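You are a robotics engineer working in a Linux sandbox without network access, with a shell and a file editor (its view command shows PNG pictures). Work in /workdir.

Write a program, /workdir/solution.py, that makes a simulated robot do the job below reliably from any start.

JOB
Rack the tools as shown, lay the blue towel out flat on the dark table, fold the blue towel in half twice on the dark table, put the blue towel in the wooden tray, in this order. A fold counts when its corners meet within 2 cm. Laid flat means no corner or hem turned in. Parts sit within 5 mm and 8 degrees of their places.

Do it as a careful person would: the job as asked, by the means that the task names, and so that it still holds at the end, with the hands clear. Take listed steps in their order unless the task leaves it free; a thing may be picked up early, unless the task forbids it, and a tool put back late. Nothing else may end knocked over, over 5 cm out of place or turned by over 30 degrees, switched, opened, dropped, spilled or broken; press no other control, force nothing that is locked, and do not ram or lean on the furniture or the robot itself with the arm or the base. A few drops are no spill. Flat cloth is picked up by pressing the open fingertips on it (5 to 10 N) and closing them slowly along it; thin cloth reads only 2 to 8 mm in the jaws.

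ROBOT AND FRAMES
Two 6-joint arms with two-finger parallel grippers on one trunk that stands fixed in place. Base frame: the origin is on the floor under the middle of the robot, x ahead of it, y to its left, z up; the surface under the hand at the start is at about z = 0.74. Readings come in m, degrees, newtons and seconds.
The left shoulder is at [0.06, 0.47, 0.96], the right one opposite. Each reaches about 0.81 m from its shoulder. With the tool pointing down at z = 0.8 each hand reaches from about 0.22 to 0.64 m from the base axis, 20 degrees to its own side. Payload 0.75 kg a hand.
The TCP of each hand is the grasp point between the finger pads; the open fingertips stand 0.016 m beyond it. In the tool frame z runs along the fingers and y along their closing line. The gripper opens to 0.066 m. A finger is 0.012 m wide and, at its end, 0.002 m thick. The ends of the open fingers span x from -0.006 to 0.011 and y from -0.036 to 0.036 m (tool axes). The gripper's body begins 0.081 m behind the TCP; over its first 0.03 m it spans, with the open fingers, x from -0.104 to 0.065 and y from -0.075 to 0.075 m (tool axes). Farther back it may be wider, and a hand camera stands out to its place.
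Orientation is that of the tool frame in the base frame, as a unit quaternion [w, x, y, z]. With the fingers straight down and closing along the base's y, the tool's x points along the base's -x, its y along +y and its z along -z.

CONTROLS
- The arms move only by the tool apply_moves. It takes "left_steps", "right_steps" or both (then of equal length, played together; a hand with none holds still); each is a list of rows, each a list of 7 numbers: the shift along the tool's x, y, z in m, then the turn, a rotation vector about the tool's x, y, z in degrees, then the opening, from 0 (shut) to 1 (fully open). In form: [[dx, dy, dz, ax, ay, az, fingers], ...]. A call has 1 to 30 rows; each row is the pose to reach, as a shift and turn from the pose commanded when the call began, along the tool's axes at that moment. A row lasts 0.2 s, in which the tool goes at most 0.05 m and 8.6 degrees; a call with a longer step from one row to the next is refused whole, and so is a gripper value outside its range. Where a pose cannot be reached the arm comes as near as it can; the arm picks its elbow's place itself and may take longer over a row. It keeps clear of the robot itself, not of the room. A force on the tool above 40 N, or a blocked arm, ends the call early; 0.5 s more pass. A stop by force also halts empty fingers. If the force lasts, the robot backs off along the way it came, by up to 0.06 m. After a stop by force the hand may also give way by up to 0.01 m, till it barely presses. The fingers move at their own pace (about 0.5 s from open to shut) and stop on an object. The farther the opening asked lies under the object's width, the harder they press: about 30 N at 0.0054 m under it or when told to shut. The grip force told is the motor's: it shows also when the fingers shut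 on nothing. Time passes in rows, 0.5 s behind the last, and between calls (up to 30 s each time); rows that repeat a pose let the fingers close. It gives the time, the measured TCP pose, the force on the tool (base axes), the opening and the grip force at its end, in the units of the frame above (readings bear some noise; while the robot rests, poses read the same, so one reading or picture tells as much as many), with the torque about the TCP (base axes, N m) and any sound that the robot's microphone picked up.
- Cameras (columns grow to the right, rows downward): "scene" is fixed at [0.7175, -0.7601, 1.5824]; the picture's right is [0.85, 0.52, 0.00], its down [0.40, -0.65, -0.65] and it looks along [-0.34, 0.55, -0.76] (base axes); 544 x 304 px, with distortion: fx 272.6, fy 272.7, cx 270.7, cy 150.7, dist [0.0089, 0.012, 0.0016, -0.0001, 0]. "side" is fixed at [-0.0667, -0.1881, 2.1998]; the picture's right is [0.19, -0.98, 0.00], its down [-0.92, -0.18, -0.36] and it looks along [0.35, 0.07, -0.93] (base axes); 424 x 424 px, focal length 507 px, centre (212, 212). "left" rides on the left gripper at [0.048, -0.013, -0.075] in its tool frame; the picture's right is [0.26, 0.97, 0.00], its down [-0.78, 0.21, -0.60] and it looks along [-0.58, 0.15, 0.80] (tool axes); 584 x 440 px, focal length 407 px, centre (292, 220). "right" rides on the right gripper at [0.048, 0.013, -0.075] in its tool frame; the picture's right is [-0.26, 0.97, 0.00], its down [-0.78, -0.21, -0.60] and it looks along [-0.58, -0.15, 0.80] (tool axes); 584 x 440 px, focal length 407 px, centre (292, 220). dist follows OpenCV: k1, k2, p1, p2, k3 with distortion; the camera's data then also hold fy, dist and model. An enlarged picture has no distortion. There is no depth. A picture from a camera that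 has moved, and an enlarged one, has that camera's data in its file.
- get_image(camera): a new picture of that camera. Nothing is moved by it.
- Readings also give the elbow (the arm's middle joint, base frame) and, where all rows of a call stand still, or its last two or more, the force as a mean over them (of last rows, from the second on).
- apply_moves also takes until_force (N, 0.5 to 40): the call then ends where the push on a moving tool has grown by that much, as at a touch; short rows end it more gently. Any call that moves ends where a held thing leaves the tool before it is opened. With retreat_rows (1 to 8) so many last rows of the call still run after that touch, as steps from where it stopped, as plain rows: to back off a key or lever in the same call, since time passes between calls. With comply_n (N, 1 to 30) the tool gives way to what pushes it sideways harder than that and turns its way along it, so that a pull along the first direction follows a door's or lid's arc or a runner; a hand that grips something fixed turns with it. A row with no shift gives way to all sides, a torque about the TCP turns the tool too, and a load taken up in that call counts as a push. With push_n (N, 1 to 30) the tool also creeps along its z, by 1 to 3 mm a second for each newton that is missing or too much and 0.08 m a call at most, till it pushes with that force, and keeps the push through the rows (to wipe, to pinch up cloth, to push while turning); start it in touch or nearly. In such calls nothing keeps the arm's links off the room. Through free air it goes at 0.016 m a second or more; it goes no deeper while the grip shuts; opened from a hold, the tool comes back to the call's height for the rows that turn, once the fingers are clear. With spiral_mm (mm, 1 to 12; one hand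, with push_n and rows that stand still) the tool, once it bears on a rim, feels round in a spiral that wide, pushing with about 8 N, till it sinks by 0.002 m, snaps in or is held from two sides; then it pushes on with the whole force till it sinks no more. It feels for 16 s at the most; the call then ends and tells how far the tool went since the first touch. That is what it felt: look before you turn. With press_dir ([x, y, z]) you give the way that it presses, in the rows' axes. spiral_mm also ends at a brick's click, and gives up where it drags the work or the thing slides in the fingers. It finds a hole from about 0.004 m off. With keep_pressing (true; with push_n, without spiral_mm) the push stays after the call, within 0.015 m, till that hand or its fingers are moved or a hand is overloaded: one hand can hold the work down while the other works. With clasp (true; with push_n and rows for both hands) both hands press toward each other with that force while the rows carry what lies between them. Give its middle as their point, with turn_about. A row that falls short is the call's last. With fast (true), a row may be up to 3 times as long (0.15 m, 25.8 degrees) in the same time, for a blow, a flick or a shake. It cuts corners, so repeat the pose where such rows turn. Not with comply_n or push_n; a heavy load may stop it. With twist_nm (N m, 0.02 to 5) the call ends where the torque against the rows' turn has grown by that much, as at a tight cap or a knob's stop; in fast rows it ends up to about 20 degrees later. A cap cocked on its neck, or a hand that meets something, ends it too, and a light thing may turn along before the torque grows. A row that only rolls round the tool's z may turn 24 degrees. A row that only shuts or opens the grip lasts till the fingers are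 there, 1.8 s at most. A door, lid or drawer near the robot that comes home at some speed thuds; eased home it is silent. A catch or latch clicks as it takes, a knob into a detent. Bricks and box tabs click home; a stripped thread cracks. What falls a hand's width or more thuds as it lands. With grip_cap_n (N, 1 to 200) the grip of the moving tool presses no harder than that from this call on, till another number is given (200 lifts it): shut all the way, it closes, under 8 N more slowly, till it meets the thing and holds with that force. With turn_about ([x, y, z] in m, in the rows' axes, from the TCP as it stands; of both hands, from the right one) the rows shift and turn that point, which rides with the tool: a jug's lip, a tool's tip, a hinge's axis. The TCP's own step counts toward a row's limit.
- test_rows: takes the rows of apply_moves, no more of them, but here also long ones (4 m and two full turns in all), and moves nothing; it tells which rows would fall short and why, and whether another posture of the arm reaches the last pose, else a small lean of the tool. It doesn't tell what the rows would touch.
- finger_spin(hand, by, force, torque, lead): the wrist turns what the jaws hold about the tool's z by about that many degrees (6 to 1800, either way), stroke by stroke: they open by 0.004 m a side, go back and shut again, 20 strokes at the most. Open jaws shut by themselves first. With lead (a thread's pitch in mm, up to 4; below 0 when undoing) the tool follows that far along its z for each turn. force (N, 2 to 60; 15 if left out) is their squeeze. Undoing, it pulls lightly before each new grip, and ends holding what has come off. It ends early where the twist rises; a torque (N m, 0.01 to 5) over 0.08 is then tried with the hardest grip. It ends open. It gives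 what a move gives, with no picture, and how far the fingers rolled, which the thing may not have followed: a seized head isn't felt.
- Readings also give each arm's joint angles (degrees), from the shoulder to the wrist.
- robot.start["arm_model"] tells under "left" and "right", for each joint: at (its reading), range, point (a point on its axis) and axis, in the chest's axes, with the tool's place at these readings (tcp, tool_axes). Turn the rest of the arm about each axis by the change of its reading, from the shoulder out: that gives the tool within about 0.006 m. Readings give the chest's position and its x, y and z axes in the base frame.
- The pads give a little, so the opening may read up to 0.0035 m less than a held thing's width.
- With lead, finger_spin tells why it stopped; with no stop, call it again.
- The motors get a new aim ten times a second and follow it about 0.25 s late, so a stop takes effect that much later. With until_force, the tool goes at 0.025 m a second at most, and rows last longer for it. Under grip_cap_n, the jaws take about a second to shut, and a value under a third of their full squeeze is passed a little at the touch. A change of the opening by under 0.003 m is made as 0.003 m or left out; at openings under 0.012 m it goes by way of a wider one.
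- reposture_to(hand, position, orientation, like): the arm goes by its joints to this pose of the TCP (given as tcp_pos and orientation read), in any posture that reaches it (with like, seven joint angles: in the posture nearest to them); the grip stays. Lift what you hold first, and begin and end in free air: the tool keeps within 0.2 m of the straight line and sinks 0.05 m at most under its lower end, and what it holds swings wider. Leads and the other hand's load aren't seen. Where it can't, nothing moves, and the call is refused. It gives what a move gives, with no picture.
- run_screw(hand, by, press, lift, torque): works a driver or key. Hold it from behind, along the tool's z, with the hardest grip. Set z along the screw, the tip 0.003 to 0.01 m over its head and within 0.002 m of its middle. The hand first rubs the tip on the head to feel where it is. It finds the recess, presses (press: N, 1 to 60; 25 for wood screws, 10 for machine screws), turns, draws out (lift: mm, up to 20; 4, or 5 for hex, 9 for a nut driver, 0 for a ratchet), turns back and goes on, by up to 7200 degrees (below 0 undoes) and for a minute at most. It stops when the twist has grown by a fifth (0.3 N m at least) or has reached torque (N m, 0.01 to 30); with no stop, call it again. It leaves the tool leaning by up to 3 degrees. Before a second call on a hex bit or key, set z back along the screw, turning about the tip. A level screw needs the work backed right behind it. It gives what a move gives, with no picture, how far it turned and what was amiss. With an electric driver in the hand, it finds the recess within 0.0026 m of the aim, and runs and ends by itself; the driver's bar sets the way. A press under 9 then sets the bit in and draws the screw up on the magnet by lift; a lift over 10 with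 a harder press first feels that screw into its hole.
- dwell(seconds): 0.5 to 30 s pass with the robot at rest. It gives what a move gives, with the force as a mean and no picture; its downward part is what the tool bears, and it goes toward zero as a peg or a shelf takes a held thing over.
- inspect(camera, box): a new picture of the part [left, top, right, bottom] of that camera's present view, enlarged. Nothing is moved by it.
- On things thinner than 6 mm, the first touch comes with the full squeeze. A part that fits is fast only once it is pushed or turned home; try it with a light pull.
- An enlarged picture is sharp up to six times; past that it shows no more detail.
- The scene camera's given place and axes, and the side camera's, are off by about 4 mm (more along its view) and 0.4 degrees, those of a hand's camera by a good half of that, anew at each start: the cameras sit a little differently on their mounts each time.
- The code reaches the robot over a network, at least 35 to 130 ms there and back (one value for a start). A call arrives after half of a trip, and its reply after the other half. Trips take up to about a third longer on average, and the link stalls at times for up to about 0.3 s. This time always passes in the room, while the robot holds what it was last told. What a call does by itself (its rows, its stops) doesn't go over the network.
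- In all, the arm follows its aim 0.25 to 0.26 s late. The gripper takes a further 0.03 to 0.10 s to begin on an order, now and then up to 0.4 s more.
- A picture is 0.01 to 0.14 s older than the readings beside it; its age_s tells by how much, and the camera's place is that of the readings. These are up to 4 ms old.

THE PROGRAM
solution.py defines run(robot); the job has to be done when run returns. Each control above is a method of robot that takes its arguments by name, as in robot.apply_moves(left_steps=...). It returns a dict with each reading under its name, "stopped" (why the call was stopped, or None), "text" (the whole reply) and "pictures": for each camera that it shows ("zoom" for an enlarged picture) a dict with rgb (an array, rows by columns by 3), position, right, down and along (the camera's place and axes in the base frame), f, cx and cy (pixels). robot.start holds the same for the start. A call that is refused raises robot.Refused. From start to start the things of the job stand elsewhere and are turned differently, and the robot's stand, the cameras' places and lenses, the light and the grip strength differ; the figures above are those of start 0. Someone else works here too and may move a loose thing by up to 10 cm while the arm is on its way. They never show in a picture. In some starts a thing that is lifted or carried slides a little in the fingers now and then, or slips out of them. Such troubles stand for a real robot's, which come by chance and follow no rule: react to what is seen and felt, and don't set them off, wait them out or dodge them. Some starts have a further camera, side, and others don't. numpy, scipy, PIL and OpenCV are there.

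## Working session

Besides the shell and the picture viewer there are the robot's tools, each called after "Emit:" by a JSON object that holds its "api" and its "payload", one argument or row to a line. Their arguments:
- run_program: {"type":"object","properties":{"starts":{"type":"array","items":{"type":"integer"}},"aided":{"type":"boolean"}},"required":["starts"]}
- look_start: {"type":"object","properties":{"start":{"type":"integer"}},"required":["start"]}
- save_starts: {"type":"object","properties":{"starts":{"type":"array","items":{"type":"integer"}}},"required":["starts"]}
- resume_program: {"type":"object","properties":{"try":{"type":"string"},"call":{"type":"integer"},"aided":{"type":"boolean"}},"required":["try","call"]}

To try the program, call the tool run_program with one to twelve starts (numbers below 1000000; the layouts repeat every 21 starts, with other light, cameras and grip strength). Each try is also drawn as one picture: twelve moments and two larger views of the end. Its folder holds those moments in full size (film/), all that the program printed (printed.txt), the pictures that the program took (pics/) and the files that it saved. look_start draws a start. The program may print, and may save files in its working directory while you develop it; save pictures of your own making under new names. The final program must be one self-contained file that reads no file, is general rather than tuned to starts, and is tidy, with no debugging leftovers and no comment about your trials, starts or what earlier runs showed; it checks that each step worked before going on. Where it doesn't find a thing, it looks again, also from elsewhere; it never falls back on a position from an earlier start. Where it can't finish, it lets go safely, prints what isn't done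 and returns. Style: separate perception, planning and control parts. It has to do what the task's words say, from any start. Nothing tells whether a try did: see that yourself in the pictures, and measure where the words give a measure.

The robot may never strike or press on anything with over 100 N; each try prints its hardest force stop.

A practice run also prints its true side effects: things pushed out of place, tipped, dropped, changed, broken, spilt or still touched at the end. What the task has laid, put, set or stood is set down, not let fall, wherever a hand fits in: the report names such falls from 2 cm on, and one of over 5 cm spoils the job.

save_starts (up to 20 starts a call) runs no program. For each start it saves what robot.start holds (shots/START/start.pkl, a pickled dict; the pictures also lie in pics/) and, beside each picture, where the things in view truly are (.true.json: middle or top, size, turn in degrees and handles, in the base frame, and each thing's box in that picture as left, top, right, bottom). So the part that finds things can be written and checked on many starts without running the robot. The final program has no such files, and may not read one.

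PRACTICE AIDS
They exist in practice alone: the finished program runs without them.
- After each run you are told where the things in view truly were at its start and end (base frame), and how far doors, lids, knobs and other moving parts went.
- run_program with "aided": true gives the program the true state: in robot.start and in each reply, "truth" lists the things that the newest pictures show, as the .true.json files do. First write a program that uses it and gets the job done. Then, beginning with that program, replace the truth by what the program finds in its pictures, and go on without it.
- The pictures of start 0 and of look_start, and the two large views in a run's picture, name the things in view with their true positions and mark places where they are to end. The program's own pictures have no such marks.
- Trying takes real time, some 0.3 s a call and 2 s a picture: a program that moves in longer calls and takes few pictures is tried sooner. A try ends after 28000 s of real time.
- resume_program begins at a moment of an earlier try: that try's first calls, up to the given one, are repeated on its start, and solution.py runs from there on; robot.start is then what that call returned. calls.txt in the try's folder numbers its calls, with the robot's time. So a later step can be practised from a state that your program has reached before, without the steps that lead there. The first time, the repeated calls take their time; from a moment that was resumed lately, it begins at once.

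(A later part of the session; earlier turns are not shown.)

```bash
cd /workdir; for s in 39 89; do echo == $s; sed -n '/FLAT/,$p' runs/050_start$s/o.txt | grep -v "miss\|pressed" | cut -c1-210; done
```

```text
== 39
[199 334s] FLAT
[199 334s] variant 1
[199 334s] {'inset': 0.018, 'tent': 0.015, 'draw': 0.01, 'over': 0.006, 'span': 0.0, 'tray': ((-0.16, 0.2), (-0.08, 0.195), (-0.01, 0.11), (0.04, 0.04), (0.06, 0.025))}
[201 338s] stripe left -0.004499999999999962 0.0034999999999999615
[202 338s] stripe right -0.002999999999999961 0.0034999999999999615
[207 346s] pinched left 2.3/28 right 2.6/28
[213 352s] hung [222 132 800] [226 135 797] [ 225 -240  801] [ 199 -241  824] open 0.1
[215 354s] dipped [224 133 678] [227 135 677] [ 223 -239  676] [ 204 -240  700] open 0.13
[219 359s] down [299 133 743] [298 139 741] [ 301 -236  741] [ 303 -236  748] open 0.47 [array([412., 119.]), array([ 411., -207.])]
[232 381s] MAP share 0.490 misfit 0.0081 un 10.20 [0.3735 0.144 ] [np.float64(0.3), np.float64(0.3), np.float64(0.4), np.float64(0.3)] [299 133 743] [298 139 741] [ 301 -236  741] [ 303 -236  747] open 0.52
[232 381s] FOLD1 D01 6 D23 6 D03 369 D12 375 max 375
[235 388s] edge right [ 0.4272 -0.0456] [ 0.2878 -0.046 ] [-0.0067  0.    ] [33, 3]
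[241 397s] pinched right 2.6/22
[243 397s] gathered [325 125 743] [325 132 741] [ 330 -232  741] [ 336 -231  743] open 0.47 D01 7 D23 6 D03 356 D12 364 max 364
[246 400s] tent [324 126 743] [325 133 741] [ 330 -231  741] [ 335 -230  743] open 0.47 D01 7 D23 5 D03 356 D12 364 max 364
[250 405s] gathered 0.0043 15.2 (array([ 0.3698, -0.0462]), array([-0.1074, -0.0023])) [311 116 743] [310 122 741] [ 319 -220  741] [ 325 -220  743] open 0.45 D01 6 D23 6 D03 336 D12 342 max 342
[254 413s] hung [227 -45 787] [226 -51 780] [216 -54 779] [213 -50 785] open 0.07
[256 416s] dipped [229 -40 665] [228 -43 659] [213 -45 659] [210 -44 664] open 0.07
[260 422s] down [296 -26 741] [286 -30 744] [286 -31 746] [285 -33 747] open 0.24 [array([448., -37.]), array([ 450., -140.])]
[268 437s] MAP share 0.247 misfit 0.0099 un 15.05 [0.1889 0.1435] [np.float64(0.4), np.float64(0.5), np.float64(0.4), np.float64(0.5)] [293 -26 741] [283 -30 744] [282 -32 746] [281 -34 747] open 0.25
[268 437s] FOLD2 D01 11 D23 2 D03 16 D12 3 max 16
[270 440s] edge [ 0.4648 -0.0815] [0. 0.]
[276 448s] pinched right 12.9/13
[277 448s] gathered [300 -26 741] [289 -31 745] [289 -32 746] [287 -34 747] open 0.25 D01 13 D23 3 D03 16 D12 1 max 16
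[281 455s] tray [ 473 -210  811] [ 457 -213  800] [ 463 -204  802] [ 466 -194  807] open 0.07 D01 20 D23 12 D03 18 D12 11 max 22
[283 457s] tray [ 470 -219  773] [ 455 -222  762] [ 460 -212  764] [ 464 -203  769] open 0.07 D01 19 D23 11 D03 18 D12 11 max 22
[285 459s] tray [ 473 -255  772] [ 461 -234  769] [ 465 -235  771] [ 466 -236  773] open 0.11 D01 24 D23 2 D03 20 D12 5 max 24
[287 461s] tray [ 477 -275  747] [ 462 -259  750] [ 467 -261  751] [ 468 -262  753] open 0.16 D01 22 D23 2 D03 17 D12 5 max 22
[289 463s] tray [ 477 -275  747] [ 462 -259  749] [ 467 -261  751] [ 468 -262  752] open 0.23 D01 22 D23 2 D03 17 D12 6 max 22
[292 465s] tray [ 472 -280  747] [ 456 -265  750] [ 461 -266  751] [ 462 -267  753] open 0.25 D01 22 D23 2 D03 17 D12 5 max 22
[299 475s] MAP share 0.258 misfit 0.0139 un 14.84 [0.1987 0.1455] [np.float64(0.3), np.float64(0.2), np.float64(1.3), np.float64(0.9)] [ 472 -280  747] [ 457 -265  749] [ 461 -266  751] [ 463 -267  752] open 0.
[299 475s] TRAY D01 21 D23 2 D03 17 D12 5 max 21
== 89
[234 383s] FLAT
[234 383s] variant 3
[234 383s] {'inset': 0.018, 'tent': 0.015, 'draw': 0.018, 'over': 0.006, 'span': 0.0, 'tray': ((-0.16, 0.2), (-0.08, 0.195), (-0.01, 0.11), (0.04, 0.04), (0.06, 0.025))}
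[236 387s] stripe left -0.002999999999999961 0.003999999999999962
[237 387s] stripe right -0.0024999999999999606 0.003999999999999962
[242 395s] pinched left 2.5/21 right 2.8/13
[248 402s] hung [213 155 801] [220 154 800] [ 229 -219  802] [ 219 -212  802] open 0.08
[250 404s] dipped [213 155 679] [220 153 679] [ 230 -220  679] [ 219 -212  679] open 0.09
[254 409s] down [290 155 746] [290 156 741] [ 294 -220  741] [ 292 -210  742] open 0.47 [array([412., 138.]), array([ 412., -197.])]
[265 426s] MAP share 0.503 misfit 0.0092 un 9.93 [0.3859 0.1422] [np.float64(0.4), np.float64(0.2), np.float64(0.7), np.float64(0.4)] [290 155 746] [290 156 741] [ 294 -220  741] [ 292 -210  742] open 0.5
[265 426s] FOLD1 D01 5 D23 10 D03 365 D12 376 max 376
[268 432s] edge right [ 0.4288 -0.0311] [ 0.2887 -0.0306] [-0.0195  0.0001] [33, 3]
[275 442s] pinched right 4.2/14
[277 442s] gathered [305 148 745] [305 149 741] [ 316 -209  741] [ 314 -199  743] open 0.49 D01 4 D23 10 D03 347 D12 358 max 358
[280 446s] tent [309 141 745] [309 142 741] [ 315 -206  741] [ 313 -196  743] open 0.48 D01 4 D23 10 D03 337 D12 348 max 348
[284 452s] gathered 0.0062 17.7 (array([ 0.383 , -0.0319]), array([-0.1134, -0.0004])) [307 137 745] [307 138 741] [ 313 -203  741] [ 311 -193  743] open 0.47 D01 4 D23 10 D03 330 D12 341 max 341
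[288 460s] hung [223 -26 787] [221 -35 782] [218 -38 780] [211 -29 795] open 0.07
[290 462s] dipped [223 -17 671] [221 -31 662] [217 -34 661] [212 -25 675] open 0.06
[294 468s] down [289  -3 741] [278 -15 744] [275 -18 745] [286 -15 747] open 0.25 [array([448., -32.]), array([ 451., -144.])]
[303 486s] MAP share 0.267 misfit 0.0135 un 14.66 [0.1966 0.1483] [np.float64(0.3), np.float64(0.3), np.float64(0.3), np.float64(1.8), np.float64(1.7)] [288  -3 741] [277 -15 744] [274 -18 744] [284 -15 746] op
[303 486s] FOLD2 D01 17 D23 11 D03 14 D12 4 max 21
[306 492s] edge [ 0.4753 -0.0692] [-0.006  -0.0003]
[312 500s] pinched right 11.5/13
[313 500s] gathered [294  -4 741] [283 -17 744] [280 -20 744] [290 -17 746] open 0.26 D01 17 D23 11 D03 14 D12 4 max 21
[317 508s] tray [ 442 -205  809] [ 438 -205  802] [ 435 -204  800] [ 434 -197  813] open 0.06 D01 8 D23 15 D03 12 D12 4 max 15
[319 509s] tray [ 440 -210  775] [ 436 -210  768] [ 433 -208  766] [ 433 -202  779] open 0.06 D01 8 D23 14 D03 11 D12 4 max 14
[321 511s] tray [ 456 -269  770] [ 448 -252  773] [ 441 -248  770] [ 441 -256  778] open 0.1 D01 19 D23 11 D03 21 D12 9 max 26
[323 513s] tray [ 460 -287  747] [ 452 -275  751] [ 445 -270  750] [ 444 -279  752] open 0.16 D01 15 D23 9 D03 19 D12 9 max 23
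[325 516s] tray [ 460 -286  747] [ 452 -274  750] [ 444 -269  750] [ 443 -279  752] open 0.23 D01 15 D23 10 D03 19 D12 9 max 24
[328 518s] tray [ 454 -294  747] [ 445 -284  751] [ 438 -280  750] [ 437 -289  752] open 0.25 D01 14 D23 9 D03 18 D12 8 max 21
[335 529s] MAP share 0.257 misfit 0.0126 un 14.86 [0.1917 0.1497] [np.float64(0.3), np.float64(0.4), np.float64(0.3), np.float64(0.9)] [ 454 -294  747] [ 445 -284  751] [ 438 -279  750] [ 437 -289  752] open 0.
[335 529s] TRAY D01 14 D23 10 D03 18 D12 9 max 22
```

```bash
cd /workdir; for d in runs/050_start*; do if grep -q FLAT $d/o.txt; then echo == $d; sed -n '/FLAT/,$p' $d/o.txt | grep "pinched\|gathered 0\|FOLD\|TRAY\|edge" | cut -c1-130; fi; done; sed -n 1,115p src/c_things.py | grep -n "tray\|Part\|PARTS" | cut -c1-200; cat tools/top.py tools/o.sh
```

```text
== runs/050_start14
[225 437s] pinched left 2.6/16 right 2.6/17
[249 471s] FOLD1 D01 19 D23 2 D03 371 D12 364 max 372
[253 479s] edge left [0.4242 0.0826] [0.2832 0.0818] [-0.0015 -0.    ] [0, 33]
[259 488s] pinched left 2.6/16
[268 496s] gathered 0.0104 12.9 (array([0.3649, 0.0862]), array([ 0.1112, -0.0008])) [292 236 756] [309 230 751] [326 -95 741] [32
[287 535s] FOLD2 D01 141 D23 169 D03 46 D12 57 max 196
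[289 538s] edge [0.4752 0.0045] [-0.003  -0.0003]
[295 546s] pinched right 2.9/16
[318 574s] TRAY D01 50 D23 199 D03 53 D12 124 max 199
== runs/050_start25
[174 336s] pinched left 2.5/15 right 2.8/16
[197 368s] FOLD1 D01 10 D23 43 D03 363 D12 365 max 366
[201 375s] edge left [0.4212 0.0324] [0.2818 0.0304] [0.003  0.0001] [0, 30]
[207 385s] pinched left 2.8/15
[216 393s] gathered 0.0025 16.2 (array([0.364 , 0.0333]), array([0.1201, 0.0015])) [315 202 741] [311 199 749] [ 298 -136  741] [ 
[235 428s] FOLD2 D01 74 D23 121 D03 42 D12 12 max 121
[238 434s] edge [ 0.4722 -0.0294] [-0.0043  0.    ]
[244 443s] pinched right 2.2/15
[267 470s] TRAY D01 136 D23 172 D03 60 D12 29 max 172
== runs/050_start39
[207 346s] pinched left 2.3/28 right 2.6/28
[232 381s] FOLD1 D01 6 D23 6 D03 369 D12 375 max 375
[235 388s] edge right [ 0.4272 -0.0456] [ 0.2878 -0.046 ] [-0.0067  0.    ] [33, 3]
[241 397s] pinched right 2.6/22
[250 405s] gathered 0.0043 15.2 (array([ 0.3698, -0.0462]), array([-0.1074, -0.0023])) [311 116 743] [310 122 741] [ 319 -220  741
[268 437s] FOLD2 D01 11 D23 2 D03 16 D12 3 max 16
[270 440s] edge [ 0.4648 -0.0815] [0. 0.]
[276 448s] pinched right 12.9/13
[299 475s] TRAY D01 21 D23 2 D03 17 D12 5 max 21
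== runs/050_start56
[117 208s] pinched left 2.8/10 right 3.9/11
[139 238s] FOLD1 D01 7 D23 13 D03 371 D12 373 max 378
[143 245s] edge left [0.4272 0.0876] [0.2892 0.0884] [-0.0059 -0.    ] [0, 33]
[149 255s] pinched left 3.1/32
[158 264s] gathered 0.0053 14.8 (array([0.3771, 0.0895]), array([ 0.1038, -0.0041])) [294 240 741] [310 251 744] [316 -75 741] [30
[177 304s] FOLD2 D01 30 D23 31 D03 9 D12 7 max 33
[179 308s] edge [ 0.4857 -0.0031] [-0.006  -0.0004]
[185 316s] pinched right 11.5/8
[208 345s] TRAY D01 177 D23 163 D03 100 D12 47 max 209
== runs/050_start89
[242 395s] pinched left 2.5/21 right 2.8/13
[265 426s] FOLD1 D01 5 D23 10 D03 365 D12 376 max 376
[268 432s] edge right [ 0.4288 -0.0311] [ 0.2887 -0.0306] [-0.0195  0.0001] [33, 3]
[275 442s] pinched right 4.2/14
[284 452s] gathered 0.0062 17.7 (array([ 0.383 , -0.0319]), array([-0.1134, -0.0004])) [307 137 745] [307 138 741] [ 313 -203  741
[303 486s] FOLD2 D01 17 D23 11 D03 14 D12 4 max 21
[306 492s] edge [ 0.4753 -0.0692] [-0.006  -0.0003]
[312 500s] pinched right 11.5/13
[335 529s] TRAY D01 14 D23 10 D03 18 D12 9 max 22
110:    "tray": Shape(np.vstack([frame((0.125, 0.100), 0.030, 0.008), frame((0.119, 0.094), 0.030, 0.008)]),
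import sys
from lib import *
# top.py cols step radius run:calls
cols=int(sys.argv[1]);step=float(sys.argv[2]);rad=float(sys.argv[3]);ims=[];lab=[]
for a in sys.argv[4:]:
    run,calls=a.split(':');L,M,V=allviews(run)
    for g in calls.split(','):
        if '-' in g: a,b=g.split('-');vs=[V[c] for c in range(int(a),int(b or 9999)+1) if c in V]
        else: vs=[V[int(c)] for c in g.split('+')]
        t=[tr(v,'blue towel') for v in vs if tr(v,'blue towel')];t=t[-1] if t else None
        ch=Chart.around(t['centre'] if t else TowelMap(vs).centre,rad,step);P=ch.places();best=np.zeros(ch.shape);im=np.zeros(ch.shape+(3,),np.uint8)
        for k,v in enumerate(vs):
            w=v.coverage(ch,.742,.4)*(1-.1*k);m=w>best;im[m]=v.flatten(v.rgb,ch,.742)[m];best=np.maximum(best,w)
        im=up(im)
        for k,p in enumerate(t['own_corners'] if t else []):
            q=tuple(int(x) for x in (np.array(ch.shape)-1-ch.cell(np.array(p)))[::-1]);cv2.circle(im,q,3,(0,0,255),1);cv2.putText(im,f'{k}:{(p[2]-.74)*1e3:.0f}',(q[0]+5,q[1]),0,.4,(0,0,255),1)
        ims.append(im);lab.append(f"{run.split('start')[1]}:{g}")
mont(ims,'/workdir/view/a.png',cols,1,lab)
#!/bin/bash
for r in "$@"; do echo "== $r"; grep -v -E "pressed|matches|^  File|^    |hung${X:+|$X}" /workdir/runs/$r/o.txt | sed -E 's/array\(//g; s/np.float[0-9]+//g; s/ +/ /g; s/([0-9]\.[0-9]{3})[0-9]+/\1/g; s/ pos \[[^]]*\] lag \[[^]]*\]//; s/(place|inward|long_edge|flaw)=//g; s/Corner//g; s/\[ /[/g; s/[(),]//g; s/0\.([0-9])/.\1/g; s/ 74[012]\]/]/g; s/^\[([0-9]+) [0-9]+s\] pinched/~/; s/right/R/g; s/left/L/g' | cut -c1-${W:-170} | awk '/^~/{printf "%s ",$0;next}{print}'; done
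```

```bash
cd /workdir; sed -n 1,60p src/a_geometry.py | cut -c1-170; sed -n 95,115p src/c_things.py; cat src/i_rack_plan.py | cut -c1-190
```

```text
"""Rack the bar tools as the leaflet shows, then spread, fold and put away the blue towel.

Parts: geometry and kinematics, perception, planning, control, and the job itself.
Lengths are in metres, angles in degrees unless a name says otherwise, places in the base frame.
"""
from collections import namedtuple
from contextlib import suppress
from itertools import permutations, product

import cv2
import numpy as np
from scipy import ndimage
from scipy.spatial.transform import Rotation

# ======================================================================================
# Geometry and kinematics
# ======================================================================================

HANDS = ("left", "right")
OTHER = {"left": "right", "right": "left"}
SIDE = {"left": 1.0, "right": -1.0}
TABLE_Z = 0.74
TABLE_FRONT = 0.26
UP = np.array([0.0, 0.0, 1.0])
FINGERS_DOWN = np.diag([-1.0, 1.0, -1.0])
MAX_OPENING = 0.066
TIP_LENGTH = 0.016
CAMERA_PLACE = {"left": np.array([0.0477, -0.0125, -0.075]), "right": np.array([0.0477, 0.0125, -0.075])}

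FINGERTIP = np.array([0.003, 0.0, TIP_LENGTH])
PATH_POINTS = 33

# Balls (x, y, z, radius) in the tool frame; a finger's y counts outward from its pad.
FINGER_BALLS = np.array([[-0.002, 0.001, 0.013, 0.003], [0.008, 0.001, 0.013, 0.003], [-0.004, 0.003, 0.0, 0.005],
                         [0.009, 0.003, 0.0, 0.005], [-0.008, 0.006, -0.018, 0.007], [0.013, 0.006, -0.018, 0.007],
                         [-0.012, 0.010, -0.040, 0.010], [0.020, 0.010, -0.040, 0.010], [-0.010, 0.012, -0.064, 0.014],
                         [0.012, 0.012, -0.064, 0.014]])
GRIPPER_BALLS = np.array([[x, y, -0.096, 0.018] for x in (-0.012, 0.012) for y in np.linspace(-0.06, 0.06, 6)]
                         + [[0.054, y, -0.085, 0.014] for y in (-0.012, 0.012)]
                         + [[0.036, 0.0, -0.090, 0.014], [-0.080, 0.0, -0.113, 0.031], [-0.048, 0.0, -0.122, 0.022],
                            [0.0, 0.0, -0.125, 0.036], [0.0, 0.0, -0.160, 0.044], [0.0, 0.0, -0.200, 0.046]])

Pose = namedtuple("Pose", "p R")


class Trouble(Exception):
    """A step did not work, and no way is left to put it right."""


class Slip(Exception):
    """The fingers did not get the thing, or have lost it; another try may help."""


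def unit(v):
    v = np.asarray(v, float)
    return v / np.maximum(np.linalg.norm(v, axis=-1, keepdims=True), 1e-12)


def length(v):
    return np.linalg.norm(v, axis=-1)
SHAPES = {
    "stand": Shape(np.vstack([frame(STAND_HALF, STAND_TOP)] + [oval((x, y, STAND_TOP), (r, r)) for x, y, r in HOLES.values()]),
                   [(0.0, 0.0, *STAND_HALF, 0.0, STAND_TOP)] + [(x, FORK_Y, 0.004, 0.010, 0.0, FORK_TOP) for x in FORKS]),
    "shaker": TurnedShape([(0.0244, 0.0), (0.0302, 0.098), (0.0288, 0.098), (0.0287, 0.096)]),
    "strainer": TurnedShape([(0.0317, 0.0), (0.0317, 0.011), (0.0282, 0.020), (0.023, 0.029), (0.0154, 0.0334), (0.0154, 0.048), (0.0, 0.048)],
                            lid_rings=(0.0083, 0.0112)),
    "jigger": TurnedShape([(0.0187, 0.0), (0.012, 0.031), (0.0218, 0.073), (0.0207, 0.073), (0.0203, 0.071)]),
    "muddler": TurnedShape([(0.0141, 0.0009), (0.015, 0.003), (0.0147, 0.035), (0.0093, 0.084), (0.0126, 0.140), (0.0112, 0.147), (0.006, 0.152), (0.0, 0.152)]),
    "spoon": Shape(np.vstack([line((-0.079, y, REST_TOP + 0.0025), (0.061, y, REST_TOP + 0.0025)) for y in (-0.003, 0.003)]
                             + [oval(KNOB, (0.0076, 0.0058), 0.0015), oval((0.0775, 0.0, SHAFT_Z), (0.017, 0.012), 0.002)]),
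                   [(0.0, 0.0, 0.094, 0.013, 0.0, 0.023)], red_spot=KNOB),
    "cap": TurnedShape([(0.0174, 0.0), (0.0174, 0.0185), (0.0151, 0.0228), (0.0, 0.0228)]),
    "leaflet": Shape(np.vstack([line((-0.21, y, z), (0.21, y, z), 0.01) for y, z in ((-0.096, 0.002), (0.0, 0.265))]
                               + [line((x, -0.096, 0.002), (x, 0.0, 0.265), 0.01) for x in (-0.21, 0.21)]),
                     [(0.0, 0.0, 0.215, 0.098 - 0.36 * z, 0.0, z + 0.033) for z in np.arange(8) * 0.033], yaws=(-150.0, -30.0)),
    "tray": Shape(np.vstack([frame((0.125, 0.100), 0.030, 0.008), frame((0.119, 0.094), 0.030, 0.008)]),
                  [wall for s in (-1, 1) for wall in ((0.122 * s, 0.0, 0.003, 0.100, 0.0, 0.030), (0.0, 0.097 * s, 0.125, 0.003, 0.0, 0.030))],
                  yaws=(0.0, 180.0)),
}


# ======================================================================================
# Planning: taking and placing the tools
# ======================================================================================

# How a part is held: its pivot (own frame) lies on the tool's z, so far beyond the TCP, the first choice being the safer.
# It may turn about the free axis.
# It ends on its support, with its origin so high over that one's, after going down by the depth from where it first fits in.
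Part = namedtuple("Part", "pivot beyond width free_axis support height depth clicks")
PARTS = {  # in the leaflet's order
    "shaker": Part((0.0, 0.0, 0.093), (-0.004, 0.004), 0.060, 2, "stand", HOLE_FLOOR, STAND_TOP - HOLE_FLOOR, False),
    "strainer": Part((0.0, 0.0, 0.0425), (0.009,), 0.031, 2, "shaker", 0.090, 0.008, True),
    "cap": Part((0.0, 0.0, 0.0135), (0.009,), 0.035, 2, "strainer", 0.0345, 0.0135, True),
    "jigger": Part((0.0, 0.0, 0.069), (0.0, 0.011), 0.043, 2, "stand", HOLE_FLOOR, STAND_TOP - HOLE_FLOOR, False),
    "muddler": Part((0.0, 0.0, 0.137), (0.0,), 0.025, 2, "stand", HOLE_FLOOR, STAND_TOP - HOLE_FLOOR, False),
    "spoon": Part((0.004, 0.0, SHAFT_Z), (0.011,), SHAFT_WIDTH, 0, "stand", FORK_SADDLE - REST_TOP, FORK_TOP - FORK_SADDLE, False),
}
STACK = ("stand", "shaker", "strainer", "cap")
HOVER = 0.045
PICK_SPARE = 0.009  # between each open finger and the part
IMPOSSIBLE = 1000.0  # a cost

Move = namedtuple("Move", "hand held spin cost")


def seat_of(name, poses):
    """Where the part is to end, given where its support is."""
    part = PARTS[name]
    support = poses[part.support]
    place = HOLES[name][:2] if name in HOLES else (0.0, FORK_Y if name == "spoon" else 0.0)
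    return within(support, Pose(at_height(place, part.height), np.eye(3)))


def opening_for(name, spare):
    return min(PARTS[name].width + 2 * spare, MAX_OPENING)


def tool_for(name, pose, held, spin):
    """The tool pose at which the part, held so, has this pose but for the spin about its free axis."""
    part = PARTS[name]
    R = pose.R @ turn(part.free_axis, spin) @ held.R.T
    return Pose(pose.p + pose.R @ part.pivot - R @ (held.p + held.R @ part.pivot), R)


def load_of(name, held):
    """Balls in the tool frame that cover the held part."""
    shape = SHAPES[name]
    if PARTS[name].free_axis == 2:
        balls = np.array([(0.0, 0.0, z, shape.radius_at(z) + 0.003) for z in np.linspace(0.008, shape.height - 0.008, 6)])
    else:
        balls = np.array([(x, 0.0, SHAFT_Z, 0.012) for x in np.linspace(-0.085, 0.085, 9)])
    return np.column_stack([held.p + balls[:, :3] @ held.R.T, balls[:, 3]])


def ways_to_hold(name):
    """Poses that the part may have in the tool frame, each with a cost."""
    part = PARTS[name]
    for (rank, beyond), tilt, flip in product(enumerate(part.beyond), np.arange(-24.0, 55.0, 6.0), (0.0,) if part.free_axis == 2 else (0.0, 180.0)):
        R = attitude(flip, tilt).T
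        yield Pose(beyond * UP - R @ part.pivot, R), abs(tilt) / 20 + 2.0 * rank


def best_spin(planner, name, pose, held, spare):
    """The spin at which the hand has most room and ease at the pose and over it, and its cost."""
    spins = np.arange(-180.0, 180.0, 7.5) if PARTS[name].free_axis == 2 else np.arange(-15.0, 16.0, 3.0)
    tools = tool_for(name, pose, held, spins)
    heights = np.linspace(0.0, HOVER + 0.005, 3)[:, None, None]
    q, ease = planner.usable(Pose(tools.p + heights * UP, np.broadcast_to(tools.R, (3,) + tools.R.shape)))
    gap = planner.clearance(q, opening_for(name, spare), below(name), touch_table=True, other=False, loaded=False).min(0)
    ease, bend = ease.min(0), planner.model.bend(q).min(0)
    cost = (np.maximum(0.018 - gap, 0.0) / 0.008) ** 2 + (np.maximum(50.0 - bend, 0.0) / 15) ** 2
    cost += 0.15 * np.maximum(12.0 - ease, 0.0) + np.abs(q[0, :, 5]) / 200 + (spins / 10) ** 2 * (PARTS[name].free_axis != 2)
    lack = np.maximum(1000.0 * (0.002 - gap), -ease)
    cost += np.where(lack > 0.0, IMPOSSIBLE * (1.0 + lack), 0.0)
    return spins[np.argmin(cost)], cost.min()


def below(name):
    """The part and what it is stacked on: the hand comes close to these by design."""
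    return STACK[1:STACK.index(name) + 1] if name in STACK else (name,)


def placing_spin(planner, name, seat, held):
    return best_spin(planner, name, seat, held, 0.005)


def plan_move(planners, name, start, seat):
    """The best way for one hand to bring the part from its start to the seat; None if there is none."""
    moves = []
    for (hand, planner), (held, cost) in product(planners.items(), ways_to_hold(name)):
        placing = placing_spin(planner, name, seat, held)[1]
        if placing < IMPOSSIBLE:
            spin, picking = best_spin(planner, name, start, held, PICK_SPARE)
            moves.append(Move(hand, held, spin, cost + placing + picking))
    return min((move for move in moves if move.cost < IMPOSSIBLE), key=lambda move: move.cost, default=None)
```

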